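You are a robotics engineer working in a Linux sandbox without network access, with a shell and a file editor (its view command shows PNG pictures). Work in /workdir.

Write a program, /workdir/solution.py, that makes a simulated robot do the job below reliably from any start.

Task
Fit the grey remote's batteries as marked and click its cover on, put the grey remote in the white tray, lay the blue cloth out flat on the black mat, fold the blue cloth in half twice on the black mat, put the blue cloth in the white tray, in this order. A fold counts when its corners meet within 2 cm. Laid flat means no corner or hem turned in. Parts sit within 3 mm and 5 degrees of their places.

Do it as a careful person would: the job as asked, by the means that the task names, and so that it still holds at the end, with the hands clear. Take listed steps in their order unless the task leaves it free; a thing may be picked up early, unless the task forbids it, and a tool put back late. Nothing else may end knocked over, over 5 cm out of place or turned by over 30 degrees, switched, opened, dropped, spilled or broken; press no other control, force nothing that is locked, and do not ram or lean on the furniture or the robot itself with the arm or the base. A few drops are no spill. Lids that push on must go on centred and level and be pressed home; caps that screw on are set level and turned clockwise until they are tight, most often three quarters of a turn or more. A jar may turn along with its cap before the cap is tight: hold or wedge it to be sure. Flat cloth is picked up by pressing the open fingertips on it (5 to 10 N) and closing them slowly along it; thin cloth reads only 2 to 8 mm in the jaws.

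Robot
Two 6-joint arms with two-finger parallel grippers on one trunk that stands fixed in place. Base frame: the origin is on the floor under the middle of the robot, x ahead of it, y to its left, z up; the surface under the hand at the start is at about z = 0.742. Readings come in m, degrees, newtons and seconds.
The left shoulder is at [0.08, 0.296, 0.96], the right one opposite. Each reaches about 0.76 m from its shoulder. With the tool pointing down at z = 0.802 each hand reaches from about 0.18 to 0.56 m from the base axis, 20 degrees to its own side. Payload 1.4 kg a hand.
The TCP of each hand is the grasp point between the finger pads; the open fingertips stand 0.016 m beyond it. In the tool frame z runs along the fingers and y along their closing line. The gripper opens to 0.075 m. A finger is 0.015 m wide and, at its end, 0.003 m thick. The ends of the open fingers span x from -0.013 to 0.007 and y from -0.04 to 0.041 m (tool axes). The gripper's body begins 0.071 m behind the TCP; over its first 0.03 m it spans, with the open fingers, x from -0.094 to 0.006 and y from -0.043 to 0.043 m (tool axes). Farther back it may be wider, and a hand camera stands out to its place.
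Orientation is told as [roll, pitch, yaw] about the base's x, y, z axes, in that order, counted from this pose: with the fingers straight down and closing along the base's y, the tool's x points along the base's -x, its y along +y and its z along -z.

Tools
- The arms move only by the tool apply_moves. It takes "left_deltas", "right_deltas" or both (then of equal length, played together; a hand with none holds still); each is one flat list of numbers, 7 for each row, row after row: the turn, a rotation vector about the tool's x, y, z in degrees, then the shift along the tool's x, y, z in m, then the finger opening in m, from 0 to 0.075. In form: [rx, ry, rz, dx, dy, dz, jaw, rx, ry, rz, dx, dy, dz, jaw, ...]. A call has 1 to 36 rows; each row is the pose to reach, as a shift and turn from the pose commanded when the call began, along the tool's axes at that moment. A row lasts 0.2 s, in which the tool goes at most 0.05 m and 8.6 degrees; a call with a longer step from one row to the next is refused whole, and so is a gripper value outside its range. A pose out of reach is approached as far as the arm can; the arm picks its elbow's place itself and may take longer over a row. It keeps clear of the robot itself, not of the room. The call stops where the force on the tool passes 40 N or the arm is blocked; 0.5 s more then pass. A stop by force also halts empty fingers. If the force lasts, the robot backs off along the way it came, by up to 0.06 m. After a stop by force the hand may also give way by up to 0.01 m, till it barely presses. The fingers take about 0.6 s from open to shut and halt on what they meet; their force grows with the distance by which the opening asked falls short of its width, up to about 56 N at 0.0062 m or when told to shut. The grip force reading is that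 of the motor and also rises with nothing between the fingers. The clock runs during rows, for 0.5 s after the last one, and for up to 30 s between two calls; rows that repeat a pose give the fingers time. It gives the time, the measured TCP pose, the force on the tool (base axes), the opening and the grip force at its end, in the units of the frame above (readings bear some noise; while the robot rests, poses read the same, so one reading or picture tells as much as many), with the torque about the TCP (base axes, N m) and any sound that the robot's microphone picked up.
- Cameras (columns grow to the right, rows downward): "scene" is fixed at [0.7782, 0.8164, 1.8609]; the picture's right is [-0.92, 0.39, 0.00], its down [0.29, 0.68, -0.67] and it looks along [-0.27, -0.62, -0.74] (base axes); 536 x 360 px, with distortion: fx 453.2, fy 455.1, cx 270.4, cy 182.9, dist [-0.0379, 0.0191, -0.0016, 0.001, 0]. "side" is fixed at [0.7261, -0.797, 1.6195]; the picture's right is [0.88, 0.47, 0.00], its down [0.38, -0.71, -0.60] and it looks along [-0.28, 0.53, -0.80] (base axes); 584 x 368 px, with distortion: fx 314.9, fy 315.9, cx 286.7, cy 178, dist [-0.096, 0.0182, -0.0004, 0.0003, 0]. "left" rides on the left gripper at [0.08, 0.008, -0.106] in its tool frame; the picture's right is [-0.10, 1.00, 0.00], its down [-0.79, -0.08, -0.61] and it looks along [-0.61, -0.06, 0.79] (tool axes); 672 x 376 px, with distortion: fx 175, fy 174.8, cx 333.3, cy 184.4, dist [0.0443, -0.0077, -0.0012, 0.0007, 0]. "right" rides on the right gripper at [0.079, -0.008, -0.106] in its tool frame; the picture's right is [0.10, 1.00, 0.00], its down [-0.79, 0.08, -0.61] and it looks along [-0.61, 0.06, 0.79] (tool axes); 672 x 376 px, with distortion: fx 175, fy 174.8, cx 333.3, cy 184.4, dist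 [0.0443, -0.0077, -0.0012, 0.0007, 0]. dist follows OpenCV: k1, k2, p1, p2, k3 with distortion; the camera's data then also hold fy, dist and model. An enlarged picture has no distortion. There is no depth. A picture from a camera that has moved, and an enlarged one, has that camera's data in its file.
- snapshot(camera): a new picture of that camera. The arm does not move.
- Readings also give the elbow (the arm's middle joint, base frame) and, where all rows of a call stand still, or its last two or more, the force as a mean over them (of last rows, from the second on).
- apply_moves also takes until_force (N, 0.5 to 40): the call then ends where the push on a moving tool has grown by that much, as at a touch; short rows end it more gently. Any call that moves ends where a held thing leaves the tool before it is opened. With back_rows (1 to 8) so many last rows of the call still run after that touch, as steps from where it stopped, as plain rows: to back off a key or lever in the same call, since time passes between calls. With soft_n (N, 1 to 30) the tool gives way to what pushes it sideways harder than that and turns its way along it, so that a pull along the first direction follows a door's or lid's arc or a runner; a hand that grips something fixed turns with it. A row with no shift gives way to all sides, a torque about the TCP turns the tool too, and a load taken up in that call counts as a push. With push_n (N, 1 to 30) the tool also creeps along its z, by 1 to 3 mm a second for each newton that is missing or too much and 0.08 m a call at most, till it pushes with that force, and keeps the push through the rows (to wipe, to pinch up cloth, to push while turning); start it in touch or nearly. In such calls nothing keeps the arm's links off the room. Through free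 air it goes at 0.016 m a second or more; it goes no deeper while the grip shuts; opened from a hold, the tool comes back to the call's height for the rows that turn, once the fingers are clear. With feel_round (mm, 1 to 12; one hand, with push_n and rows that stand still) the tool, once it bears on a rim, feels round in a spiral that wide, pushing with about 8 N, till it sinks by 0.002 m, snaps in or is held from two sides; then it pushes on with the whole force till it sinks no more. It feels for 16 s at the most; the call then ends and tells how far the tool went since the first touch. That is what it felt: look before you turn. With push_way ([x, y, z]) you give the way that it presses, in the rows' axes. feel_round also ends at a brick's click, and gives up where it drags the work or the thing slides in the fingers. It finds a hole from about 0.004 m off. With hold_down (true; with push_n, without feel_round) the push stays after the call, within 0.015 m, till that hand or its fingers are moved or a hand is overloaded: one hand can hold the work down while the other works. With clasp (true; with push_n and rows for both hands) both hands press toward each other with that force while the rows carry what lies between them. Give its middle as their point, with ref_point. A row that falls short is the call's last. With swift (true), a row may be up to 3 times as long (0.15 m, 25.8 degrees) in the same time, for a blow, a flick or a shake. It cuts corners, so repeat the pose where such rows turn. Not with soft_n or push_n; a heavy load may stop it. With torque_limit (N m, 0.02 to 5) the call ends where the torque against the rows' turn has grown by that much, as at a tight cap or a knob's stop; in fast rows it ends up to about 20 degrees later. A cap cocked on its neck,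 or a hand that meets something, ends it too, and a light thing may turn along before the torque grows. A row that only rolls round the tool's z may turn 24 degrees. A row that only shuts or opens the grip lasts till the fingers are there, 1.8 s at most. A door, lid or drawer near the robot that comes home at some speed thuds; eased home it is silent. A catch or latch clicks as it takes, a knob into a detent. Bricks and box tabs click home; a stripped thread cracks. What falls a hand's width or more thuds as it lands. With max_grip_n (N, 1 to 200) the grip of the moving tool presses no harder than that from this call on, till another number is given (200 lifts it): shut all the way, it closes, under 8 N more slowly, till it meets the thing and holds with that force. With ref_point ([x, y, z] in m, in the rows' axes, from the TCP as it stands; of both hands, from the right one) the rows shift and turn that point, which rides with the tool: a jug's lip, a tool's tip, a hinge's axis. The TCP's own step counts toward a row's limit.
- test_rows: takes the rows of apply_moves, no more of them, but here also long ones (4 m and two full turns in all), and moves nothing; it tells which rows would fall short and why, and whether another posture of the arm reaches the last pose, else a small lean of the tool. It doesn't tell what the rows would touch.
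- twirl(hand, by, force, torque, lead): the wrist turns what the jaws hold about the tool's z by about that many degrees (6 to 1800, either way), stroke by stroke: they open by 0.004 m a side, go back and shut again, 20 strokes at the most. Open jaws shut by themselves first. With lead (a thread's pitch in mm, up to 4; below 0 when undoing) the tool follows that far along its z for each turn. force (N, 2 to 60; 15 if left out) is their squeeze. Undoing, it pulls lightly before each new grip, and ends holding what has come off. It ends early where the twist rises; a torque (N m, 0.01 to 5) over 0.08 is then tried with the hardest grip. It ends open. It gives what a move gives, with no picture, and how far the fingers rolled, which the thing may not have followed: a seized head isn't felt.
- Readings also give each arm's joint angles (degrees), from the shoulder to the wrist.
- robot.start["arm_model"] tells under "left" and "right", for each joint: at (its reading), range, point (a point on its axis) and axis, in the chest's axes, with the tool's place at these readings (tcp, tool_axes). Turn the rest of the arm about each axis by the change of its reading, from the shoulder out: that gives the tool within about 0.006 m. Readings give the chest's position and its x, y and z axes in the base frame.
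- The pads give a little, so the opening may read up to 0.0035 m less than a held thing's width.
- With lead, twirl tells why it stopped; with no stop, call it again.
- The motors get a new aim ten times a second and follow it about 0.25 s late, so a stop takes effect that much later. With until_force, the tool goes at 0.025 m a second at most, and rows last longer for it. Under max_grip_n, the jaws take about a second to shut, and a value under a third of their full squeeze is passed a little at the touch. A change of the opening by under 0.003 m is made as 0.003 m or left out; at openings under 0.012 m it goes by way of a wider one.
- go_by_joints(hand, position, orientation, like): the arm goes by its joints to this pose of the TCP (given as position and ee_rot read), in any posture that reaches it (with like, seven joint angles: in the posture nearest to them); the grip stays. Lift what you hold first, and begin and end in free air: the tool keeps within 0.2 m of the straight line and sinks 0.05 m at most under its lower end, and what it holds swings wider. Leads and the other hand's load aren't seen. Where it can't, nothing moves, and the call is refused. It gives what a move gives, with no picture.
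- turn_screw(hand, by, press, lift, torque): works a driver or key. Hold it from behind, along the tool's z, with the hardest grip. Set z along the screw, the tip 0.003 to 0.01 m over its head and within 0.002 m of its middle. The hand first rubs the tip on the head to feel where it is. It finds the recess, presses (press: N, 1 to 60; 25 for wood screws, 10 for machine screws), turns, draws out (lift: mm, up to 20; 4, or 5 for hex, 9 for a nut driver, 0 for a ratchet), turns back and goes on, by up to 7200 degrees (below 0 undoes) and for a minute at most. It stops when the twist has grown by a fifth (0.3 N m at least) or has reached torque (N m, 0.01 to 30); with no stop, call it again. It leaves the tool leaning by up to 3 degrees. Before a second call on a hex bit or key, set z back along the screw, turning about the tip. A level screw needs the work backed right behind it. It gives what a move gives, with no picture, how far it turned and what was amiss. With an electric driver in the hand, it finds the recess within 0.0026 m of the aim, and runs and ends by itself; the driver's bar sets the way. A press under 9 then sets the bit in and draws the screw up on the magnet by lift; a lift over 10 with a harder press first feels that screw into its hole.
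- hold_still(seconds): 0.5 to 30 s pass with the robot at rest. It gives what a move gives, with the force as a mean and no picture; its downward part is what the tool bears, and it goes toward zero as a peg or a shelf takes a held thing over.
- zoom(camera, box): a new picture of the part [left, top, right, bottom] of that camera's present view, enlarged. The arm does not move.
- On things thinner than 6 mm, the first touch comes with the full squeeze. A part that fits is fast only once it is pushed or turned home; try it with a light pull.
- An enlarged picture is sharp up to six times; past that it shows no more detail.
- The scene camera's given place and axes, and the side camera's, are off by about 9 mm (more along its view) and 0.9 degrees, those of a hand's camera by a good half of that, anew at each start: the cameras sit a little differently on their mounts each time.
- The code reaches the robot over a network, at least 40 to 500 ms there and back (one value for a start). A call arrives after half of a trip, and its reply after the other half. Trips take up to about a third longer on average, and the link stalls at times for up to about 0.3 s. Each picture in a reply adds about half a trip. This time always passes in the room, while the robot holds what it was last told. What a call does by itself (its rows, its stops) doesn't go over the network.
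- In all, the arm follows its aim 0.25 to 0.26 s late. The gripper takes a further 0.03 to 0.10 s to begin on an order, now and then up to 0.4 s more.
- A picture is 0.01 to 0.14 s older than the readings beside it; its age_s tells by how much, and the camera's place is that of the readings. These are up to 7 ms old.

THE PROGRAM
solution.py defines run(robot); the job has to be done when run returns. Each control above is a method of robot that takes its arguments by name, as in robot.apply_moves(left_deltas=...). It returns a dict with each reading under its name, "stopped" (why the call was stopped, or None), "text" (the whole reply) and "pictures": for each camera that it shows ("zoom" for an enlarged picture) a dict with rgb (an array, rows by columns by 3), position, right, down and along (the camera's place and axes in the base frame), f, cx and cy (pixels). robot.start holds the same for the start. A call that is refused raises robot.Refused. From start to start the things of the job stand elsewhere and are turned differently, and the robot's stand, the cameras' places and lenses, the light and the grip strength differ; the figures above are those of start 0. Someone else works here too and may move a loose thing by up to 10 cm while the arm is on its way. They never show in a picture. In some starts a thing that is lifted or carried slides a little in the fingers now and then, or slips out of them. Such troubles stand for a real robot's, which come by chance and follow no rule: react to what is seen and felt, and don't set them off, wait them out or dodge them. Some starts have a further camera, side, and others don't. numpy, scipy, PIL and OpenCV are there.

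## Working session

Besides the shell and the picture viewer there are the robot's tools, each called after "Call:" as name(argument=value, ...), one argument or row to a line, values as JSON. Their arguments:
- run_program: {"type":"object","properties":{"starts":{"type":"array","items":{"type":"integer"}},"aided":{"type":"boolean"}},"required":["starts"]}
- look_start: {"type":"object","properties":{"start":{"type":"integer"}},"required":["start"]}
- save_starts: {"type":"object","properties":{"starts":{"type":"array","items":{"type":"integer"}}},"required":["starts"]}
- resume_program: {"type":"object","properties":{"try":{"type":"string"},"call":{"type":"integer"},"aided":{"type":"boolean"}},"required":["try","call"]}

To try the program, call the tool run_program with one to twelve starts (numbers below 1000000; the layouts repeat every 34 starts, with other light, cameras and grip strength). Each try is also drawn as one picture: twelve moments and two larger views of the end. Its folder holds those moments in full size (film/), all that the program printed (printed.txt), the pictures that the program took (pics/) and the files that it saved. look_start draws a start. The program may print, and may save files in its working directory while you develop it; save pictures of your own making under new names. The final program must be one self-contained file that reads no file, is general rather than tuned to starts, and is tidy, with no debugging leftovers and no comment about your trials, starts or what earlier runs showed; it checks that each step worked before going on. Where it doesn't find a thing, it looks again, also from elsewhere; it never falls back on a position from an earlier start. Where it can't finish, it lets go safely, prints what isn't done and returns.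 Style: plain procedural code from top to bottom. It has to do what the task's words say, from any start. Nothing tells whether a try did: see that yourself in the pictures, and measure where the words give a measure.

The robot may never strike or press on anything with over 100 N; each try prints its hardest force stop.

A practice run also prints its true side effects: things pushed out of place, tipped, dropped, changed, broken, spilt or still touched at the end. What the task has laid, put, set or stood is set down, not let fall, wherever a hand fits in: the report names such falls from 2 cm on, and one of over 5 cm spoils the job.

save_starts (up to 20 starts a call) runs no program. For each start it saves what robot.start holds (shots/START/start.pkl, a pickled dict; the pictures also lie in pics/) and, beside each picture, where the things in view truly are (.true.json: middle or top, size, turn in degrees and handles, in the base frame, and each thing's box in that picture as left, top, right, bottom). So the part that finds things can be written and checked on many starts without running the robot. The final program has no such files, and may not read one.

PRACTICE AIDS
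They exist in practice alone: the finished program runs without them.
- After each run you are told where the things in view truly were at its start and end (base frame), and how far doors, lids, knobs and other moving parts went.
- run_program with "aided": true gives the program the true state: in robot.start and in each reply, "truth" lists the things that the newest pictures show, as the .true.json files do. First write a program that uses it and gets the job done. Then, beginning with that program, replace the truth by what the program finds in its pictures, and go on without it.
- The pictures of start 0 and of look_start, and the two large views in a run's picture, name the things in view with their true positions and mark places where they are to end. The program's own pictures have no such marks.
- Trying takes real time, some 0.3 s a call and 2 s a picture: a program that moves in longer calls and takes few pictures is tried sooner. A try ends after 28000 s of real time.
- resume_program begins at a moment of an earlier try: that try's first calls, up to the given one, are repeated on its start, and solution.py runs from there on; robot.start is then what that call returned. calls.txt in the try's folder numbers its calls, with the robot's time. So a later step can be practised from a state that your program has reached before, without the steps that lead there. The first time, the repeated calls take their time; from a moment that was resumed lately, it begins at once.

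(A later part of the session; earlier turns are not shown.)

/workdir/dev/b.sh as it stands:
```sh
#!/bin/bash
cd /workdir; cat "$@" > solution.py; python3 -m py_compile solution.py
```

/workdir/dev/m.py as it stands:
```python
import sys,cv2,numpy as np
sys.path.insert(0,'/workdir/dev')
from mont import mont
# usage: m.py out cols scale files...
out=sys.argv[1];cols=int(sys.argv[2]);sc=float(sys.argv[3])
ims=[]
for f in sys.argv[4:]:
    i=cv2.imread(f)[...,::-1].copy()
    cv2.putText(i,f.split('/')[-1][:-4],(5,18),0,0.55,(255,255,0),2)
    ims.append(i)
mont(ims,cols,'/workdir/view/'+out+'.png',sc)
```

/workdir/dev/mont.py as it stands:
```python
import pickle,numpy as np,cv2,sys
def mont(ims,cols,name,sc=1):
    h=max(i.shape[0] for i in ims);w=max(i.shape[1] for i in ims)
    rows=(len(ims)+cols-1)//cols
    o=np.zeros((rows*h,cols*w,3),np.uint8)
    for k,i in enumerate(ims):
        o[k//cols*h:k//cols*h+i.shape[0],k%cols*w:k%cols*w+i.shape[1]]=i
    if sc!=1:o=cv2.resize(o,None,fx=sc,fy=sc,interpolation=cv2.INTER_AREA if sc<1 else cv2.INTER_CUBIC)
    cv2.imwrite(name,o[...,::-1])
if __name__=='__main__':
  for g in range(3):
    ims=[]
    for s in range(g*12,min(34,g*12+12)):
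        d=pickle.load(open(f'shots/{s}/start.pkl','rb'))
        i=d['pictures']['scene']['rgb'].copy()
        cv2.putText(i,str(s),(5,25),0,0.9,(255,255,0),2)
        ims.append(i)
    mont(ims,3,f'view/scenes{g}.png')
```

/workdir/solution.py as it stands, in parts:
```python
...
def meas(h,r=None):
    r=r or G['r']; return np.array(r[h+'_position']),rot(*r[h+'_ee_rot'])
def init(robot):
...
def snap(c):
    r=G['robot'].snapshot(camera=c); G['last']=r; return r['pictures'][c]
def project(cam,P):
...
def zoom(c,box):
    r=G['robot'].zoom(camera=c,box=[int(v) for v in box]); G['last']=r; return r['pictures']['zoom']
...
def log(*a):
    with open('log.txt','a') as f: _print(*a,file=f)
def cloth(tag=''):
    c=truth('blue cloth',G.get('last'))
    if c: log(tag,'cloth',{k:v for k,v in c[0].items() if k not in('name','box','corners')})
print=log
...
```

```bash
mkdir -p /workdir/src; cd /workdir
cat > src/10_arm.py <<'E'
"""Fit the remote's batteries and cover, then spread, fold and stow the cloth.

Poses are 4 x 4 matrices in the base frame, lengths are metres and angles degrees.
"""
from types import SimpleNamespace

import cv2
import numpy as np
from scipy.ndimage import map_coordinates
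from scipy.optimize import least_squares
from scipy.spatial.transform import Rotation

HANDS = ("left", "right")
SIDE = {"left": 1, "right": -1}
OTHER = {"left": "right", "right": "left"}
X, Y, Z = np.eye(3)

MAT_Z = 0.742
TABLE_Z = 0.740
MAT_SIZE = 0.42
TIP = 0.016  # the fingertips stand this far beyond the TCP
OPEN = 0.075

S = SimpleNamespace()  # what is known about the robot and the room during one run


class Failed(Exception):
    """A step cannot be done as planned."""


# ---------------------------------------------------------------- geometry

def unit(v):
    return np.asarray(v, float) / (np.linalg.norm(v, axis=-1, keepdims=True) + 1e-12)


def wrap(angle, period=360):
    return (angle + period / 2) % period - period / 2


def heading(v):
    return np.degrees(np.arctan2(v[1], v[0]))


def way(angle):
    return np.array([np.cos(np.radians(angle)), np.sin(np.radians(angle)), 0.0])


def at_height(point, z):
    return np.array([point[0], point[1], z])


def shift(*offset):
    pose = np.eye(4)
    pose[:3, 3] = np.ravel(offset)
    return pose


def turn(axis, angle):
    """Rotation about the x (0), y (1) or z (2) axis."""
    c, s = np.cos(np.radians(angle)), np.sin(np.radians(angle))
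    i, j = (axis + 1) % 3, (axis + 2) % 3
    pose = np.eye(4)
    pose[i, i], pose[i, j], pose[j, i], pose[j, j] = c, -s, s, c
    return pose


def twist(vector):
    pose = np.eye(4)
    pose[:3, :3] = cv2.Rodrigues(np.radians(np.asarray(vector, float)))[0]
    return pose


def twist_of(pose):
    return Rotation.from_matrix(pose[:3, :3]).as_rotvec(degrees=True)


def nudge(step):
    """Pose from three shifts in mm and a rotation vector in degrees."""
    return shift(np.asarray(step[:3]) / 1000) @ twist(step[3:6])


def inv(pose):
    return np.linalg.inv(pose)


def carry(pose, points):
    return np.asarray(points) @ pose[:3, :3].T + pose[:3, 3]


def place(pose):
    return pose[:3, 3].copy()


def yaw_of(pose):
    return heading(pose[:3, 0])


def moved_to(pose, point):
    return shift(point - place(pose)) @ pose


def between(a, b, part):
    turned = a @ twist(twist_of(inv(a) @ b) * part)
    return moved_to(turned, place(a) + (place(b) - place(a)) * part)


def tool(point, yaw=0.0, lean=0.0, towards=None):
    """Tool pose with the fingers down, their tips swung by `lean` in the direction `towards`."""
    axis = np.cross(way(yaw if towards is None else towards), Z)
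    return shift(point) @ twist(axis * lean) @ turn(2, yaw) @ turn(1, 180)


def by_tips(pose):
    """The TCP pose that puts the fingertips where `pose` is."""
    return pose @ shift(0, 0, -TIP)


# ---------------------------------------------------------------- kinematics

SHOULDER = {hand: np.array([0.06, 0.3 * SIDE[hand], 0.96]) for hand in HANDS}
UPPER_ARM, FOREARM, WRIST, HAND = 0.264, (-0.06, 0.245), 0.074, np.array([0.044, 0, 0.1663])
JOINT_LOW = np.array([-148, -88, 18, -88, 2, -118.0])
JOINT_HIGH = np.array([173, 118, 175, 88, 178, 118.0])
LINK_MASS = (1.2, 0.9, 0.45, 0.4, 0.7)
FLEX = np.array([0, 0.04, 0, 0.33, 0.85, 0.15])  # degrees per N m of load
PLAY = np.array([0.14, 0.03, 0.02, 0.04, 0.07, 0.05])  # backlash between motor and link
FRICTION = np.array([[-0.3, -1.4, -1.1, -0.65, -0.5, -0.5], [0.3, 1.25, 0.85, 0.65, 0.5, 0.5]])


def chain(hand, q):
    """Tool pose, and each joint's point and axis, at the joint angles q."""
    side = SIDE[hand]
    a = shift(SHOULDER[hand]) @ turn(2, -side * q[0])
    b = a @ shift(0.02, 0, 0) @ turn(1, q[1])
    c = b @ shift(0, 0, UPPER_ARM) @ turn(1, q[2])
    d = c @ shift(FOREARM[0], 0, FOREARM[1]) @ turn(1, q[3])
    e = d @ shift(0, 0, WRIST) @ turn(0, -side * q[4])
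    pose = e @ turn(1, q[5]) @ turn(0, side * 90) @ shift(HAND)
    points = np.array([link[:3, 3] for link in (a, b, c, d, e, e)])
    axes = np.array([-side * Z, b[:3, 1], b[:3, 1], b[:3, 1], -side * d[:3, 0], e[:3, 1]])
    return pose, points, axes


def forward(hand, q):
    return chain(hand, q)[0]


def inverse(hand, pose):
    """Joint angles for a tool pose, NaN where it is too far away."""
    side = SIDE[hand]
    wrist = carry(pose, -HAND) - SHOULDER[hand]
    azimuth = heading(wrist)
    local = turn(2, -azimuth) @ pose
    pitch = np.arctan2(local[0, 2], local[2, 2]) % (2 * np.pi)
    q5 = np.degrees(np.arccos(np.clip(-side * local[1, 2], -1, 1)))
    x = np.hypot(wrist[0], wrist[1]) - 0.02 - WRIST * np.sin(pitch)
    z = wrist[2] - WRIST * np.cos(pitch)
    lower = np.hypot(*FOREARM)
    cosine = (x * x + z * z - UPPER_ARM ** 2 - lower ** 2) / (2 * UPPER_ARM * lower)
    if abs(cosine) > 1:
        return np.full(6, np.nan)
    bend = np.arccos(cosine)
    q2 = np.degrees(np.arctan2(x, z) - np.arctan2(lower * np.sin(bend), UPPER_ARM + lower * cosine))
    q3 = np.degrees(bend + np.arctan2(-FOREARM[0], FOREARM[1]))
    pitch = np.degrees(pitch)
    rest = (turn(1, pitch) @ turn(0, -side * q5)).T @ local @ turn(0, -side * 90)
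    return np.array([-side * azimuth, q2, q3, pitch - q2 - q3, q5, np.degrees(np.arctan2(rest[0, 2], rest[0, 0]))])


def weight_torque(hand, q):
    pose, points, axes = chain(hand, q)
    centres = [(points[1] + points[2]) / 2, (points[2] + points[3]) / 2, (points[3] + points[4]) / 2,
               points[4] + 0.015 * pose[:3, 2], points[4] + pose[:3, :3] @ [0.005, 0, 0.07]]
    torque = np.zeros(6)
    for link, (centre, mass) in enumerate(zip(centres, LINK_MASS)):
        arm = centre - points[:link + 2]
        torque[:link + 2] += 9.81 * mass * (axes[:link + 2, 1] * arm[:, 0] - axes[:link + 2, 0] * arm[:, 1])
    return torque


def footing(hand, errors):
    """How the arm's mount is truly displaced. errors: 6 joint offsets, 6 of the mount, 6 of the camera."""
    return shift(SHOULDER[hand]) @ nudge(errors[6:12]) @ shift(-SHOULDER[hand])


def true_pose(hand, q, errors=None):
    errors = S.errors[hand] if errors is None else errors
    return footing(hand, errors) @ forward(hand, q + errors[:6] + FLEX * weight_torque(hand, q))


def joints_for(hand, pose):
    """The joint readings at which the tool truly stands at `pose`."""
    errors = S.errors[hand]
    q = inverse(hand, inv(footing(hand, errors)) @ pose)
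    return q - errors[:6] - FLEX * weight_torque(hand, q)


def room(hand, pose):
    """Degrees left to the nearest joint limit at a pose; negative if it is out of reach."""
    q = joints_for(hand, pose)
    return -99.0 if np.isnan(q).any() else float(min((q - JOINT_LOW).min(), (JOINT_HIGH - q).min()))


E
cat > src/20_motion.py <<'E'
# ---------------------------------------------------------------- motion

def read_pose(hand):
    pose = shift(S.reading[hand + "_position"])
    pose[:3, :3] = Rotation.from_euler("xyz", S.reading[hand + "_ee_rot"], degrees=True).as_matrix()
    return pose @ turn(1, 180)


def note_joints(hand, pose):
    """Keep the motor angles, and the link angles that trail them by the backlash."""
    q = inverse(hand, pose)
    S.motor[hand] = np.delete(S.reading[hand + "_joint angles"], 2) if np.isnan(q).any() or q[2] < 22 else q
    S.link[hand] = np.clip(S.link.get(hand, S.motor[hand]), S.motor[hand] - PLAY, S.motor[hand] + PLAY)


def note(reply):
    S.reading = reply
    S.heard += [line for line in reply["text"].lower().splitlines() if "sound" in line or "heard" in line]
    for hand in HANDS:
        note_joints(hand, read_pose(hand))
    return reply


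def now(hand):
    return true_pose(hand, S.link[hand])


def aim(hand):
    return true_pose(hand, S.goal[hand])


def gap(hand):
    return S.reading[hand + "_finger_gap"]


def rest(seconds):
    note(S.robot.hold_still(seconds=seconds))


def line(hand, poses, step=0.03):
    """Joint angles along straight lines from the present aim through the poses."""
    path, start = [], aim(hand)
    for pose in poses:
        count = int(np.ceil(max(np.linalg.norm(place(pose) - place(start)) / step,
                                np.linalg.norm(twist_of(inv(start) @ pose)) / 7, 1e-6)))
        path += [between(start, pose, k / count) for k in range(1, count + 1)]
        start = pose
    return track(hand, path)


def track(hand, poses):
    if min(room(hand, pose) for pose in poses) < 1:
        raise Failed(f"the {hand} hand cannot reach {np.round(place(poses[-1]), 3)}")
    return [joints_for(hand, pose) for pose in poses]


def with_friction(hand, path):
    """Commands that lead each joint by its friction, on the side to which it is going."""
    commands, last = [], S.link[hand]
    lead = np.clip(S.command[hand] - last, *S.friction[hand])
    for q in path:
        going = np.abs(q - last) > 0.06
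        lead = np.where(going, np.where(q > last, S.friction[hand][1], S.friction[hand][0]), lead)
        last = np.where(going, q, last)
        commands.append(np.clip(last + lead, JOINT_LOW, JOINT_HIGH - 0.5))
    return commands


def play(commands, jaws=None, **options):
    """Send rows of joint commands, for one hand or both; False if the call was stopped."""
    count = max(len(rows) for rows in commands.values())
    rows = {hand: [] for hand in commands}
    last = {hand: S.command[hand] for hand in commands}
    for k in range(count):
        goal = {hand: path[min(k, len(path) - 1)] for hand, path in commands.items()}
        steps = [inv(forward(hand, last[hand])) @ forward(hand, goal[hand]) for hand in commands]
        parts = int(max(max(np.linalg.norm(place(s)) / 0.045, np.linalg.norm(twist_of(s)) / 8) for s in steps)) + 1
        for hand in commands:
            jaw = (jaws or {}).get(hand, S.jaw[hand])
            jaw = jaw[min(k, len(jaw) - 1)] if np.ndim(jaw) else jaw
            rows[hand] += [(last[hand] + (goal[hand] - last[hand]) * n / parts, jaw) for n in range(1, parts + 1)]
        last = goal
    for first in range(0, len(rows[hand]), 36):
        deltas = {}
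        for hand in commands:
            back = inv(forward(hand, S.command[hand]))
            steps = [(back @ forward(hand, q), jaw) for q, jaw in rows[hand][first:first + 36]]
            deltas[hand + "_deltas"] = [float(v) for step, jaw in steps for v in (*twist_of(step), *place(step), jaw)]
        reply = note(S.robot.apply_moves(**deltas, **options))
        short = bool(reply["stopped"]) or "short" in reply["text"]
        for hand in commands:
            S.command[hand], S.jaw[hand] = rows[hand][first:first + 36][-1]
            if short or "push_n" in options:
                S.command[hand], S.goal[hand] = S.motor[hand].copy(), S.link[hand].copy()
                S.unsure.add(hand)
        if short:
            return False
    return True


def follow(paths, jaws=None, pause=0, **options):
    """Move along joint paths, then stand for `pause` rows."""
    commands = {hand: with_friction(hand, path) for hand, path in paths.items()}
    for hand, path in paths.items():
        S.goal[hand] = path[-1]
    return play({hand: rows + rows[-1:] * pause for hand, rows in commands.items()}, jaws, **options)


def go(hand, *poses, jaw=None, step=0.03, pause=0, **options):
    return follow({hand: line(hand, poses, step)}, None if jaw is None else {hand: jaw}, pause, **options)


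def grip(hand, jaw, pause=0, **options):
    return play({hand: [S.command[hand]] * (1 + pause)}, {hand: jaw}, **options)


def resync(hand):
    """After a stop or a push the commanded pose is not known; in free air, set it anew."""
    if hand in S.unsure:
        pose = forward(hand, S.command[hand])
        angles = Rotation.from_matrix((pose @ turn(1, 180))[:3, :3]).as_euler("xyz", degrees=True)
        try:
            note(S.robot.go_by_joints(hand=hand, position=place(pose).tolist(), orientation=angles.tolist()))
            S.unsure.discard(hand)
        except S.robot.Refused:
            pass


def swing(hand, pose):
    """Joint angles from the present aim to a pose, evenly in every joint."""
    start, end = S.goal[hand], track(hand, [pose])[0]
    count = int(max(np.linalg.norm(place(pose) - place(aim(hand))) / 0.04, np.abs(end - start).max() / 7.5)) + 1
    return [start + (end - start) * k / count for k in range(1, count + 1)]


def travel(hand, pose, jaw=None, pause=0):
    """Swing to a pose through free air."""
    resync(hand)
    if not follow({hand: swing(hand, pose)}, None if jaw is None else {hand: jaw}, pause):
        raise Failed(f"the {hand} arm was stopped on its way")


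def settle(hand, pose, within=0.001, tries=6):
    """Bring the tool exactly to a nearby pose, learning each joint's friction on the way."""
    target = track(hand, [pose])[0]
    for _ in range(tries):
        off = inv(pose) @ now(hand)
        if np.linalg.norm(place(off)) < within and np.linalg.norm(twist_of(off)) < 1:
            return True
        before = S.link[hand]
        if not follow({hand: [target]}, pause=3):
            return False
        for joint in np.flatnonzero(np.abs(target - before) > 0.06):
            side = int(target[joint] > before[joint])
            lag = S.command[hand][joint] - S.link[hand][joint]
            S.friction[hand][side, joint] = np.clip(lag, FRICTION[side, joint] - 1, FRICTION[side, joint] + 1)
    return False


def begin(robot):
    S.__dict__.clear()
    S.robot, S.heard, S.unsure = robot, [], set(HANDS)
    S.motor, S.link, S.lens, S.mount, S.fixed = {}, {}, {}, {}, {}
    S.errors = {hand: ERROR_MEAN.copy() for hand in HANDS}
    S.friction = {hand: FRICTION.copy() for hand in HANDS}
    note(robot.start)
    S.jaw = {hand: min(gap(hand), OPEN) for hand in HANDS}
    S.goal = {hand: S.link[hand].copy() for hand in HANDS}
    S.command = {hand: S.motor[hand].copy() for hand in HANDS}
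    for name, picture in robot.start["pictures"].items():
        S.lens[name] = lens_of(picture)
        if name in HANDS:
            S.mount[name] = inv(read_pose(name)) @ given_pose(picture)
        else:
            S.fixed[name] = given_pose(picture)


E
cat > src/30_camera.py <<'E'
# ---------------------------------------------------------------- cameras

def lens_of(picture):
    matrix = np.array([[picture["f"], 0, picture["cx"]], [0, picture.get("fy") or picture["f"], picture["cy"]], [0, 0, 1]])
    distortion = np.zeros(5) if picture.get("dist") is None else np.array(picture["dist"], float)
    return SimpleNamespace(matrix=matrix, distortion=distortion, size=np.array(picture["rgb"].shape[1::-1]))


def given_pose(picture):
    u, _, v = np.linalg.svd(np.column_stack([picture["right"], picture["down"], picture["along"]]))
    pose = shift(picture["position"])
    pose[:3, :3] = u @ v
    return pose


def mount(hand, errors=None):
    """The camera's true pose in the tool frame."""
    errors = S.errors[hand] if errors is None else errors
    return shift(errors[12:15] / 1000) @ twist(errors[15:18]) @ S.mount[hand]


def camera(name):
    """A view without a picture: where a camera now stands, and its lens."""
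    pose = now(name) @ mount(name) if name in HANDS else S.fixed[name]
    return SimpleNamespace(name=name, pose=pose, lens=S.lens[name])


def view_of(name, picture):
    if name in HANDS:
        note_joints(name, given_pose(picture) @ inv(S.mount[name]))
    view = camera(name)
    view.rgb, view.lens = picture["rgb"], lens_of(picture)
    view.arms = {hand: (S.link[hand].copy(), gap(hand)) for hand in HANDS}
    return view


def look(name):
    return view_of(name, S.robot.snapshot(camera=name)["pictures"][name])


def look_closely(name, points):
    """An enlarged picture that holds the given points, as far as the camera sees them."""
    view = camera(name)
    pixels = project(view, points)
    pixels = np.clip(pixels[np.isfinite(pixels[:, 0])], 0, view.lens.size)
    if not len(pixels):
        return look(name)
    low, high = pixels.min(0), pixels.max(0)
    half = view.lens.size / 2 * np.clip(((high - low + 2) / view.lens.size).max(), 1 / 6, 1)
    if half[0] > view.lens.size[0] / 2.4:
        return look(name)
    middle = np.clip((low + high) / 2, half, view.lens.size - half)
    box = [int(round(v)) for v in (*(middle - half), *(middle + half))]
    return view_of(name, S.robot.zoom(camera=name, box=box)["pictures"]["zoom"])


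def pixels_of(lens, local):
    """Pixels of points given in the camera's own axes; NaN far outside its field."""
    depth = np.where(local[..., 2] > 0.35 * np.linalg.norm(local, axis=-1), local[..., 2], np.nan)
    x, y = local[..., 0] / depth, local[..., 1] / depth
    k1, k2, p1, p2, k3 = lens.distortion
    r2 = x * x + y * y
    scale = 1 + r2 * (k1 + r2 * (k2 + r2 * k3))
    x, y = x * scale + 2 * p1 * x * y + p2 * (r2 + 2 * x * x), y * scale + p1 * (r2 + 2 * y * y) + 2 * p2 * x * y
    return np.stack([lens.matrix[0, 0] * x + lens.matrix[0, 2], lens.matrix[1, 1] * y + lens.matrix[1, 2]], -1)


def project(view, points):
    return pixels_of(view.lens, carry(inv(view.pose), points))


def rays(view, pixels):
    flat = cv2.undistortPoints(np.asarray(pixels, float).reshape(-1, 1, 2), view.lens.matrix, view.lens.distortion)[:, 0]
    return unit(np.column_stack([flat, np.ones(len(flat))]) @ view.pose[:3, :3].T)


def on_plane(view, pixels, z):
    along = rays(view, pixels)
    return place(view.pose) + along * ((z - view.pose[2, 3]) / along[:, 2:])


def sample(image, pixels):
    """Image values at pixels; NaN outside the picture."""
    pixels = np.nan_to_num(pixels, nan=-9.0)
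    return map_coordinates(image, [pixels[..., 1], pixels[..., 0]], order=1, cval=np.nan, output=np.float32)


def box_corners(xs, ys, zs):
    return np.array([(x, y, z) for x in xs for y in ys for z in zs], float)


def gripper_hulls(opening):
    """Convex pieces, in the tool frame, that enclose the fingers and the gripper's body."""
    fingers = [np.vstack([box_corners((-0.009, 0.008), (side * (opening / 2 - 0.001), side * (opening / 2 + 0.005)), [TIP + 0.001]),
                          box_corners((-0.075, 0.01), (side * (opening / 2 - 0.002), side * (opening / 2 + 0.04)), [-0.06])])
               for side in (-1, 1)]
    return fingers + [box_corners((-0.096, 0.008), (-0.05, 0.05), (-0.05, -0.2))]


def hidden_by_arms(view):
    """Mask of the pixels that the grippers and arms may cover."""
    mask = np.zeros(view.rgb.shape[:2], np.uint8)
    for hand, (q, opening) in view.arms.items():
        pose = true_pose(hand, q)
        hulls = [carry(pose, hull) for hull in gripper_hulls(opening)]
        if hand != view.name:
            ball = box_corners(*[(-0.035, 0.035)] * 3)
            joints = chain(hand, q)[1]
            hulls += [np.vstack([ball + a, ball + b]) for a, b in zip(joints[:4], joints[1:5])]
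            hulls.append(carry(pose, box_corners((0, 0.1), (-0.02, 0.02), (-0.09, -0.14))))
        for hull in hulls:
            mixed = (hull[:, None, None] + (hull[None, :, None] - hull[:, None, None]) * np.linspace(0, 0.5, 5)[:, None])
            pixels = project(view, mixed.reshape(-1, 3))
            pixels = pixels[np.isfinite(pixels[:, 0])]
            if len(pixels) > 2:
                cv2.fillConvexPoly(mask, cv2.convexHull(np.round(pixels).astype(np.int32)), 1)
    return mask > 0


def shades(view, blur=0.8):
    """Brightness and colour shares of a picture, NaN where the robot hides the room."""
    rgb = cv2.GaussianBlur(view.rgb.astype(np.float32), (0, 0), blur) + 2
    rgb[hidden_by_arms(view)] = np.nan
    red, green, blue = np.moveaxis(rgb / rgb.sum(2, keepdims=True), 2, 0)
    return SimpleNamespace(light=rgb.mean(2), green=green - (red + blue) / 2, blue=blue - red, red=red - green)


def outline(size_x, size_y, count, margin=0.03):
    """Points along the edges of a centred rectangle, and the outward direction at each."""
    along = np.linspace(margin - 0.5, 0.5 - margin, count)
    points, outward = [], []
    for direction in (X, Y, -X, -Y):
        points.append((direction / 2 + np.outer(along, np.cross(Z, direction))) * [size_x, size_y, 0])
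        outward.append(np.tile(direction, (count, 1)))
    return np.vstack(points), np.vstack(outward)


def find_edges(view, image, pose, points, outward, reach):
    """Where the image rises most steeply across each model edge, within `reach` pixels."""
    middle = project(view, carry(pose, points))
    along = unit(project(view, carry(pose, points + 0.001 * np.cross(Z, outward))) - middle)
    normal = along[:, ::-1] * [1, -1]
    normal *= np.sign(((project(view, carry(pose, points + 0.001 * outward)) - middle) * normal).sum(1))[:, None]
    offsets = np.arange(-reach - 2, reach + 2.1, 0.5)
    profile = sample(image, middle[:, None] + offsets[:, None] * normal[:, None])
    slope = np.nan_to_num(profile[:, 4:] - profile[:, :-4])
    best = slope.argmax(1)
    near = np.abs(np.arange(slope.shape[1]) - best[:, None]) < 5
    weight = np.clip(slope - 0.6 * slope.max(1, keepdims=True), 0, None) * near
    offset = (weight * offsets[2:-2]).sum(1) / (weight.sum(1) + 1e-9)
    strength = np.where((best > 0) & (best < slope.shape[1] - 1), slope.max(1), 0)
    return middle + offset[:, None] * normal, normal, strength


def edge_misses(view, pose, points, found, normal):
    return np.nan_to_num(((project(view, carry(pose, points)) - found) * normal).sum(1))


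# ---------------------------------------------------------------- calibration on the mat

ERROR_MEAN = np.r_[0, 0, 0.2, -1, 0, 0, -4, 0, -0.5, 0, -0.85, 0, np.zeros(6)]
ERROR_SPREAD = np.r_[0.4, 0.4, 0.4, 2.2, 2.2, 2.2, 20, 20, 4, 0.3, 0.4, 1, 4, 4, 4, 0.3, 0.3, 0.3]
MAT_EDGE, MAT_OUT = outline(MAT_SIZE, MAT_SIZE, 60)


def mat_contrast(view, green, pose, band=0.014):
    """How well a mat at `pose` shows as a colourless square within the green top."""
    outer = sample(green, project(view, carry(pose, MAT_EDGE + band * MAT_OUT)))
    inner = sample(green, project(view, carry(pose, MAT_EDGE - band * MAT_OUT)))
    return np.nansum(np.clip(outer, 0, 0.07) - np.clip(inner, 0, 0.07))


def mat_edges(view, seen, pose, reach):
    image = seen.green if reach > 4 else np.log(seen.light)
    found, normal, strength = find_edges(view, image, pose, MAT_EDGE, MAT_OUT, reach)
    good = (strength > 0) & (sample(seen.green, found + 3 * normal) > 0.045) & (np.abs(sample(seen.green, found - 3 * normal)) < 0.035)
    return MAT_EDGE[good], found[good], normal[good]


def pose_from_mat(view, reaches=(10, 5, 2.5, 2.5)):
    """The camera pose at which the mat's edges fit the picture, and how firmly they fix it; None if they don't."""
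    seen, step = shades(view), np.zeros(6)
    trial = SimpleNamespace(lens=view.lens, pose=view.pose)

    def misses(step):
        trial.pose = view.pose @ nudge(step)
        return np.r_[edge_misses(trial, S.mat, *edges), step / [50, 50, 50, 10, 10, 10]]

    for reach in reaches:
        trial.pose = view.pose @ nudge(step)
        edges = mat_edges(trial, seen, S.mat, reach)
        if len(edges[0]) < 50:
            return None
        fit = least_squares(misses, step, loss="cauchy", f_scale=reach / 8)
        step = fit.x
    if np.median(np.abs(fit.fun)) > 0.3:
        return None
    spread = np.linalg.inv(fit.jac.T @ fit.jac) * 0.3 ** 2 + np.diag([0.3, 0.3, 0.3, 0.06, 0.06, 0.06]) ** 2
    return view.pose @ nudge(step), np.linalg.cholesky(np.linalg.inv(spread)).T


def find_mat(views):
    """Search the table for the mat in the fixed cameras' pictures, then correct their poses by it."""
    cell = 0.005
    xs, ys = np.arange(0, 1.0, cell), np.arange(-0.7, 0.7, cell)
    grid = np.stack([*np.meshgrid(xs, ys), np.full((len(ys), len(xs)), MAT_Z)], -1)
    green = sum(np.nan_to_num(np.clip(sample(shades(view).green, project(view, grid)), 0, 0.07) - 0.035) for view in views)
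    best = (-np.inf, None)
    for yaw in range(-45, 45, 3):
        kernel = np.zeros((131, 131), np.float32)
        for size, value in ((MAT_SIZE + 0.05, 1), (MAT_SIZE, -1), (MAT_SIZE - 0.05, -0.15)):
            corners = cv2.boxPoints(((65, 65), (size / cell, size / cell), yaw))
            cv2.fillConvexPoly(kernel, np.round(corners).astype(np.int32), value)
        _, score, _, (i, j) = cv2.minMaxLoc(cv2.filter2D(green, -1, kernel, borderType=cv2.BORDER_CONSTANT))
        if score > best[0]:
            best = (score, shift(xs[i], ys[j], MAT_Z) @ turn(2, yaw))
    S.mat = best[1]
    for reach in (10, 5):
        edges = [(view, mat_edges(view, shades(view), S.mat, reach)) for view in views]
        fit = least_squares(lambda v: np.concatenate([v / 99] + [edge_misses(view, S.mat @ nudge([*v[:2], 0, 0, 0, v[2]]), *found)
                                                               for view, found in edges]), np.zeros(3), loss="soft_l1", f_scale=3)
        S.mat = S.mat @ nudge([*fit.x[:2], 0, 0, 0, fit.x[2]])
    fits = {view.name: pose_from_mat(view) for view in views}
    S.fixed.update({name: fit[0] for name, fit in fits.items() if fit})
    return any(fits.values())


def park(hand, jaw=None):
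    travel(hand, tool([0.27, 0.42 * SIDE[hand], 1.0], 10 * SIDE[hand], 10), jaw)


def calibration_poses(hand):
    """Poses, as unlike as they can be, from which the hand's camera sees the mat."""
    side, middle = SIDE[hand], place(S.mat)
    towards = heading(middle - SHOULDER[hand])
    for twisted, lean, sideways, height in ((0, 0, 0, 0.98), (-40, 25, 20, 0.93), (-90, -10, -15, 0.92), (-45, -22, 0, 0.9),
                                            (0, 30, -20, 1.02), (45, -15, 20, 0.9), (90, 10, -10, 0.95), (40, 20, 15, 0.88)):
        attitude = turn(2, towards + side * twisted) @ turn(0, side * sideways) @ tool([0, 0, 0], 0, lean)
        sight = attitude[:3, :3] @ [-0.35, 0, 0.94]
        ideal = middle + sight * (height + 0.1 - middle[2]) / sight[2] - attitude[:3, :3] @ place(S.mount[hand])
        home = at_height(SHOULDER[hand] + 0.36 * way(towards), 0.92)
        for part in np.linspace(0, 1, 21):
            pose = shift(ideal + (home - ideal) * part) @ attitude
            if room(hand, pose) > 8 and pose[0, 3] > 0.3 and side * pose[1, 3] > -0.2:
                yield pose
                break


def calibrate(hand):
    """Fit the arm's joint offsets and its mount and camera errors to several views of the mat."""
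    sightings = []

    def misses(errors):
        parts = [(errors - ERROR_MEAN) / ERROR_SPREAD]
        for q, pose, weight in sightings:
            off = inv(pose) @ true_pose(hand, q, errors) @ mount(hand, errors)
            parts.append(weight @ np.r_[place(off) * 1000, twist_of(off)])
        return np.concatenate(parts)

    for pose in list(calibration_poses(hand)):
        travel(hand, pose, pause=3)
        view = look(hand)
        if not sightings:
            green, q, start = shades(view, 2).green, S.link[hand], view.pose
            guesses = [true_pose(hand, q + np.r_[0, 0, 0, offset]) @ mount(hand) for offset in box_corners(*[range(-6, 7, 2)] * 3)]
            view.pose = max(guesses, key=lambda guess: mat_contrast(SimpleNamespace(lens=view.lens, pose=guess), green, S.mat))
        fit = pose_from_mat(view)
        if fit:
            sightings.append((S.link[hand].copy(), *fit))
            S.errors[hand] = least_squares(misses, S.errors[hand], loss="soft_l1", f_scale=2, x_scale=ERROR_SPREAD, max_nfev=12).x
    DBG('calib', hand, len(sightings), np.round(S.errors[hand], 2), np.round(np.abs(misses(S.errors[hand])[18:]).reshape(-1, 6).max(1), 1))
    if len(sightings) < 3:
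        raise Failed(f"the {hand} camera could not be calibrated on the mat")


def get_bearings():
    for hand in HANDS:
        resync(hand)
    follow({hand: swing(hand, tool([0.27, 0.42 * SIDE[hand], 1.0], 10 * SIDE[hand], 10)) for hand in HANDS}, pause=2)
    if not find_mat([look(name) for name in S.fixed]):
        raise Failed("the black mat was not found")
    for hand in ("right", "left"):
        calibrate(hand)
        park(hand)


E
cat > dev/dbg.py <<'E'
# ---- development helpers
import pickle, time, os, sys, traceback
np.set_printoptions(precision=4,suppress=True,linewidth=170)
T0=time.time()
def DBG(*a):
    with open('log.txt','a') as f: print('[%5.0f|%4.0f]'%(S.reading['t'],time.time()-T0),*a,file=f)
def save_state(name):
    pickle.dump({k:v for k,v in S.__dict__.items() if k not in('robot',)},open(name+'.pkl','wb'))
    DBG('STATE',name,'call',S.robot.calls)
class Spy:
    def __init__(s,robot,calls=0): s.r=robot;s.calls=calls;s.start=robot.start;s.Refused=robot.Refused;s.last=robot.start;s.truth={}; s.keep(robot.start)
    def keep(s,r):
        for n in {t['name'] for t in r.get('truth',[])}: s.truth[n]=[t for t in r['truth'] if t['name']==n]
    def __getattr__(s,n):
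        def f(**k):
            s.calls+=1;r=getattr(s.r,n)(**k);s.last=r;s.keep(r)
            if n not in('snapshot','zoom','test_rows'):
                ex=[l for l in r['text'].split('\n') if not l.startswith(('t:','left_','right_','chest','left joints','right joints'))]
                if ex: DBG('   >> call',s.calls,ex)
            return r
        return f
def load_state(robot,path,calls):
    S.__dict__.update(pickle.load(open(path,'rb')));S.robot=Spy(robot,calls)
def truth(name): return S.robot.truth.get(name)
def show(h,tag=''):
    a,n=aim(h),now(h);r=S.reading
    DBG(tag,h,'p',place(n),'err',np.round((place(n)-place(a))*1000,1),np.round(twist_of(n@inv(a)),1),'F',r[h+'_contact_force'],'gap',gap(h),r[h+'_finger_force'],'q',np.round(S.motor[h]))
def keep(view,name):
    pickle.dump(view,open(name+'.view','wb'));cv2.imwrite(name+'.png',view.rgb[...,::-1]);return view
def guard(f):
    def run(robot):
        try: f(robot)
        except Exception: DBG(traceback.format_exc())
    return run
E
cat > dev/e5.py <<'E'
@guard
def run(robot):
    robot=Spy(robot);begin(robot);get_bearings()
    DBG('mat',place(S.mat),yaw_of(S.mat),truth('black mat'))
    save_state('cal')
    h='left';rng=np.random.default_rng(0)
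    for k in range(4):
        p=tool([0.36+0.03*k,0.1-0.03*k,0.80],[-30,50,-110,-30][k]);travel(h,shift(0,0,0.06)@p);show(h,'tr');go(h,p,pause=2);show(h,'go')
        for j in range(2):
            p=shift(rng.normal(0,0.002,3))@p
            for i in range(5):
                ok=settle(h,p,0.0007,1);show(h,' s')
                if ok:break
        v=look(h);keep(v,'v%d'%k);m=v.rgb.copy();m[hidden_by_arms(v)]//=2;cv2.imwrite('m%d.png'%k,m[...,::-1])
        f=pose_from_mat(v)
        if f: off=inv(f[0])@v.pose;DBG('check',np.round(place(off)*1000,2),twist_of(off))
        go(h,shift(0,0,0.06)@p)
    DBG(S.friction)
    v=look('scene');m=v.rgb.copy();m[hidden_by_arms(v)]//=2;cv2.imwrite('m9.png',m[...,::-1])
E
dev/b.sh src/[123]*.py dev/dbg.py dev/e5.py
```

```text
(no output)
```

Call:
run_program(
  starts=[0],
  aided=true,
)

```text
start 0: the program ran to its end; ended at 118 s after 65 calls; force stops 0; side effects: none; picture: runs/009_start0/film.png
truly, at the start (base frame, m): grey remote middle [0.394, 0.238, 0.751], turned -89.0 degrees; red battery middle [0.274, 0.236, 0.747], turned -140.0 degrees; red battery middle [0.474, 0.276, 0.747], turned 5.0 degrees; battery cover middle [0.322, 0.209, 0.746], turned -93.0 degrees; white tray top [0.516, -0.465, 0.744], turned -70.0 degrees; blue cloth middle [0.645, 0.296, 0.763], its own corners [[0.549, 0.357, 0.741], [0.558, 0.257, 0.741], [0.701, 0.225, 0.746], [0.655, 0.39, 0.741]], 23% lying open; black mat top [0.486, -0.08, 0.742], turned -90.0 degrees; battery rest middle [0.319, 0.3, 0.745], turned -90.0 degrees
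truly, at the end (base frame, m): grey remote middle [0.409, 0.264, 0.751], turned -86.0 degrees; red battery middle [0.274, 0.236, 0.747], turned -140.0 degrees; red battery middle [0.474, 0.276, 0.747], turned 5.0 degrees; battery cover middle [0.322, 0.209, 0.746], turned -93.0 degrees; white tray top [0.516, -0.465, 0.744], turned -70.0 degrees; blue cloth middle [0.645, 0.296, 0.763], its own corners [[0.549, 0.357, 0.741], [0.558, 0.257, 0.741], [0.701, 0.225, 0.746], [0.655, 0.39, 0.741]], 23% lying open; black mat top [0.486, -0.08, 0.742], turned -90.0 degrees; battery rest middle [0.319, 0.3, 0.745], turned -90.0 degrees; white tray middle [0.516, -0.465, 0.752], turned -70.0 degrees; round lens middle [0.336, -0.755, 0.758], turned -90.0 degrees; round lens middle [0.386, -0.755, 0.758], turned -90.0 degrees
```

```bash
cd /workdir; R=$(ls -d runs/*|tail -1); cat $R/log.txt | cut -c1-200; python3 dev/m.py a 3 0.7 $R/m?.png
```

```text
[   26|  20] calib right 5 [  0.13   0.22   0.17  -0.59   1.25   2.09  -2.07 -12.36  -0.05   0.17  -0.83   0.86   0.72  -2.44  -5.33  -0.14  -0.33   0.05] [2.9 1.6 1.  1.1 2.8]
[   51|  41] calib left 5 [  0.01   0.45   0.21  -1.51   2.02  -2.07 -10.65 -15.36  -1.56  -0.15  -1.37  -0.06  -1.13   5.01  -3.75   0.01  -0.42   0.02] [1.7 0.6 1.3 1.1 2.8]
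[   56|  44] mat [ 0.4841 -0.0876  0.742 ] 0.46297764721763157 [{'name': 'black mat', 'top': [0.486, -0.08, 0.742], 'size': [0.42, 0.42], 'yaw': -90.0}]
[   56|  44] STATE cal call 27
[   59|  46] tr left p [0.3571 0.099  0.8585] err [-2.9 -1.1 -1.5] [-0.1  0.3 -0.7] F [-4.0, 1.6, -0.8] gap 0.075 0.1 q [31. 34. 89. 59. 87.  2.]
[   60|  47] go left p [0.3588 0.1006 0.7989] err [-1.3  0.5 -1.1] [ 0.2  0.3 -0.1] F [0.5, -1.3, 2.0] gap 0.075 0.0 q [30. 40. 94. 48. 87.  3.]
[   62|  48]  s left p [0.3603 0.0998 0.8023] err [-0.  0.  1.] [-0.  -0.1 -0. ] F [0.4, -0.8, -2.1] gap 0.075 0.0 q [30. 39. 94. 49. 87.  3.]
[   63|  49]  s left p [0.3608 0.0996 0.802 ] err [ 0.5 -0.2  0.7] [-0.  -0.2 -0. ] F [-4.9, 1.9, 1.2] gap 0.075 0.1 q [31. 39. 94. 48. 88.  3.]
[   65|  50]  s left p [0.3603 0.0999 0.8005] err [-0.   0.1 -0.8] [ 0.1  0.1 -0. ] F [-3.8, 1.9, 0.7] gap 0.075 0.0 q [30. 40. 94. 49. 88.  3.]
[   66|  50]  s left p [0.3589 0.101  0.8001] err [-1.4  1.2 -1.2] [ 0.3  0.2 -0. ] F [3.9, -2.5, -0.9] gap 0.075 0.1 q [30. 39. 94. 48. 88.  3.]
[   68|  51]  s left p [0.3609 0.0998 0.8012] err [ 0.6  0.  -0.1] [ 0.  -0.1  0. ] F [0.4, 0.6, -2.8] gap 0.075 0.0 q [30. 39. 94. 49. 87.  3.]
[   70|  52]  s left p [0.3606 0.099  0.8016] err [ 0.1  0.3 -0.4] [ 0.  -0.1  0.6] F [-0.2, 1.1, -2.5] gap 0.075 0.1 q [31. 39. 94. 49. 87.  3.]
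[   70|  52]  s left p [0.3606 0.099  0.8016] err [ 0.1  0.3 -0.4] [ 0.  -0.1  0.6] F [-0.2, 1.1, -2.5] gap 0.075 0.1 q [31. 39. 94. 49. 87.  3.]
[   70|  53] check [-1.29  4.89 -4.11] [0.2178 0.1835 0.413 ]
[   74|  56] tr left p [0.389  0.0702 0.8614] err [-1.   0.2  1.4] [-0.2 -0.1 -2.1] F [-3.9, 0.2, 0.0] gap 0.075 0.1 q [26. 35. 86. 60. 87. 76.]
[   76|  57] go left p [0.3884 0.0712 0.7971] err [-1.7  1.1 -2.9] [ 0.1  0.3 -0.6] F [-0.9, 0.0, 2.5] gap 0.075 0.1 q [26. 41. 93. 49. 87. 78.]
[   78|  58]  s left p [0.3943 0.07   0.7988] err [ 1.7 -1.9  0.2] [-0.2 -0.2 -0.4] F [-3.3, 1.5, 0.5] gap 0.075 0.0 q [26. 41. 91. 49. 87. 78.]
[   79|  58]  s left p [0.391  0.0734 0.7969] err [-1.7  1.5 -1.7] [ 0.2  0.5 -0.1] F [4.8, -2.3, -1.5] gap 0.075 0.0 q [25. 41. 92. 49. 88. 78.]
[   81|  59]  s left p [0.3911 0.0732 0.7969] err [-1.5  1.3 -1.7] [ 0.3  0.3 -0. ] F [3.9, -2.0, -1.8] gap 0.075 0.0 q [26. 41. 92. 49. 88. 78.]
[   82|  60]  s left p [0.3939 0.0712 0.7989] err [ 1.2 -0.8  0.3] [-0.1 -0.1 -0. ] F [-0.2, 0.5, -2.4] gap 0.075 0.0 q [26. 41. 91. 49. 87. 78.]
[   84|  61]  s left p [0.3939 0.0709 0.7993] err [ 1.3 -1.   0.7] [-0.3 -0.5 -0. ] F [5.1, -1.4, -0.7] gap 0.075 0.0 q [26. 41. 92. 49. 87. 78.]
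[   85|  62]  s left p [0.3909 0.0697 0.799 ] err [ 0.8 -1.   0.3] [-0.1 -0.1  0.1] F [4.5, -2.2, -2.0] gap 0.075 0.0 q [26. 41. 92. 49. 87. 78.]
[   87|  62]  s left p [0.3885 0.0707 0.7989] err [-1.6  0.1  0.2] [0.  0.2 0.1] F [4.4, -2.3, -1.8] gap 0.075 0.1 q [26. 40. 93. 49. 87. 78.]
[   88|  63]  s left p [0.3887 0.0707 0.7985] err [-1.4 -0.  -0.2] [-0.   0.1 -0.1] F [-1.0, 0.4, 0.5] gap 0.075 0.0 q [26. 40. 93. 49. 87. 78.]
[   90|  64]  s left p [0.389  0.0707 0.7983] err [-1.1  0.  -0.3] [ 0.   0.2 -0.1] F [-4.8, 1.8, 1.2] gap 0.075 0.1 q [26. 41. 92. 49. 87. 78.]
[   92|  65]  s left p [0.3891 0.0706 0.7982] err [-1.  -0.  -0.5] [0.  0.1 0. ] F [-3.6, 0.9, 1.1] gap 0.075 0.0 q [26. 40. 93. 49. 87. 78.]
[   92|  66] check [-2.74  1.44 -1.43] [0.4037 0.2384 0.0802]
[   98|  70] tr left p [0.4189 0.0404 0.862 ] err [-1.2  0.3  2. ] [-0.2 -0.   1.6] F [-4.4, 2.8, -1.4] gap 0.075 0.1 q [ 39.  45.  68.  68.  87. -68.]
[  100|  72] go left p [0.4186 0.0408 0.8019] err [-1.4  0.8  1.9] [ 0.1  0.2 -0.1] F [0.4, 0.2, 1.5] gap 0.075 0.1 q [ 39.  49.  75.  57.  87. -69.]
[  102|  73]  s left p [0.4159 0.0412 0.7986] err [0.5 1.6 1.1] [0.1 0.3 0.1] F [4.0, -3.3, -0.7] gap 0.075 0.0 q [ 39.  49.  76.  56.  87. -69.]
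[  103|  73]  s left p [0.4144 0.039  0.7964] err [-1.  -0.5 -1.1] [-0.1 -0.  -0.1] F [6.4, -4.3, -1.8] gap 0.075 0.1 q [ 39.  49.  77.  55.  87. -69.]
[  105|  74]  s left p [0.4158 0.0389 0.7996] err [ 0.4 -0.6  2.1] [-0.3 -0.4  0. ] F [1.6, -2.8, -2.4] gap 0.075 0.1 q [ 39.  49.  77.  55.  87. -69.]
[  106|  75]  s left p [0.4168 0.0391 0.802 ] err [ 1.4 -0.5  4.5] [-0.2 -0.3  0.3] F [-4.7, 3.1, 0.8] gap 0.075 0.0 q [ 39.  49.  76.  56.  87. -68.]
[  108|  76]  s left p [0.415  0.0394 0.7973] err [-0.4 -0.1 -0.2] [ 0.2  0.2 -0. ] F [0.1, 1.3, 1.7] gap 0.075 0.1 q [ 39.  49.  76.  56.  87. -69.]
[  110|  77]  s left p [0.4123 0.0401 0.7938] err [-1.6  1.6 -3.1] [ 0.3  0.3 -0.1] F [4.6, -3.0, -1.4] gap 0.075 0.1 q [ 40.  49.  77.  55.  87. -69.]
[  111|  78]  s left p [0.4126 0.0381 0.7967] err [-1.3 -0.4 -0.2] [-0.2  0.3  0.1] F [-0.8, -0.3, -3.4] gap 0.075 0.0 q [ 39.  49.  77.  56.  87. -68.]
[  112|  79]  s left p [0.4147 0.0376 0.7987] err [ 0.7 -0.9  1.8] [-0.2 -0.2 -0. ] F [2.1, 0.3, -1.9] gap 0.075 0.0 q [ 40.  49.  77.  56.  87. -69.]
[  114|  80]  s left p [0.4147 0.0374 0.7975] err [ 0.7 -1.1  0.6] [-0.1 -0.2 -0.3] F [-4.9, 4.5, 0.1] gap 0.075 0.0 q [ 40.  49.  77.  55.  87. -69.]
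[  116|  81]  s left p [0.4144 0.0384 0.7966] err [ 0.4 -0.1 -0.3] [ 0.1 -0.   0.2] F [-4.0, 3.1, -0.5] gap 0.075 0.0 q [ 39.  49.  77.  56.  87. -68.]
[  116|  81] check [-0.58 -0.26 -0.93] [-0.0694  0.072  -0.0945]
[  117|  82] Traceback (most recent call last):
  File "solution.py", line 699, in run
    try: f(robot)
         ~^^^^^^^
  File "solution.py", line 709, in run
    p=tool([0.36+0.03*k,0.1-0.03*k,0.80],[-30,50,-110,-30][k]);travel(h,shift(0,0,0.06)@p);show(h,'tr');go(h,p,pause=2);show(h,'go')
                                                               ~~~~~~^^^^^^^^^^^^^^^^^^^^^
  File "solution.py", line 343, in travel
    if not follow({hand: swing(hand, pose)}, None if jaw is None else {hand: jaw}, pause):
                         ~~~~~^^^^^^^^^^^^
  File "solution.py", line 335, in swing
    start, end = S.goal[hand], track(hand, [pose])[0]
                               ~~~~~^^^^^^^^^^^^^^
  File "solution.py", line 257, in track
    raise Failed(f"the {hand} hand cannot reach {np.round(place(poses[-1]), 3)}")
<run_path>.Failed: the left hand cannot reach [0.45 0.01 0.86]
```

View /workdir/view/a.png

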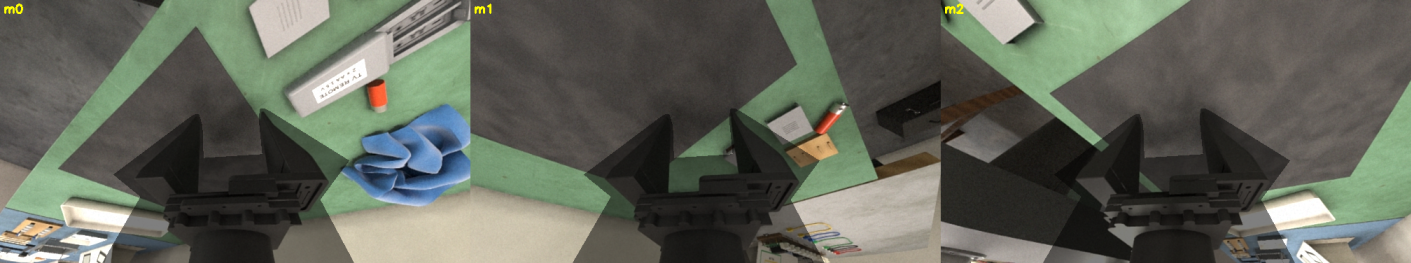

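```bash
cd /workdir; cat runs/009_start0/calls.txt | head -28 | tr '\n' ';'
```

```text
1 0.8 s go_by_joints;2 1.8 s go_by_joints;3 4.7 s apply_moves;4 5.0 s snapshot;5 5.3 s snapshot;6 8.9 s apply_moves;7 9.1 s snapshot;8 12.6 s apply_moves;9 12.8 s snapshot;10 16.4 s apply_moves;11 16.6 s snapshot;12 21.4 s apply_moves;13 21.6 s snapshot;14 26.0 s apply_moves;15 26.3 s snapshot;16 30.3 s apply_moves;17 34.2 s apply_moves;18 34.5 s snapshot;19 37.7 s apply_moves;20 38.0 s snapshot;21 41.5 s apply_moves;22 41.8 s snapshot;23 47.0 s apply_moves;24 47.2 s snapshot;25 51.4 s apply_moves;26 51.6 s snapshot;27 55.9 s apply_moves;28 58.6 s apply_moves;
```

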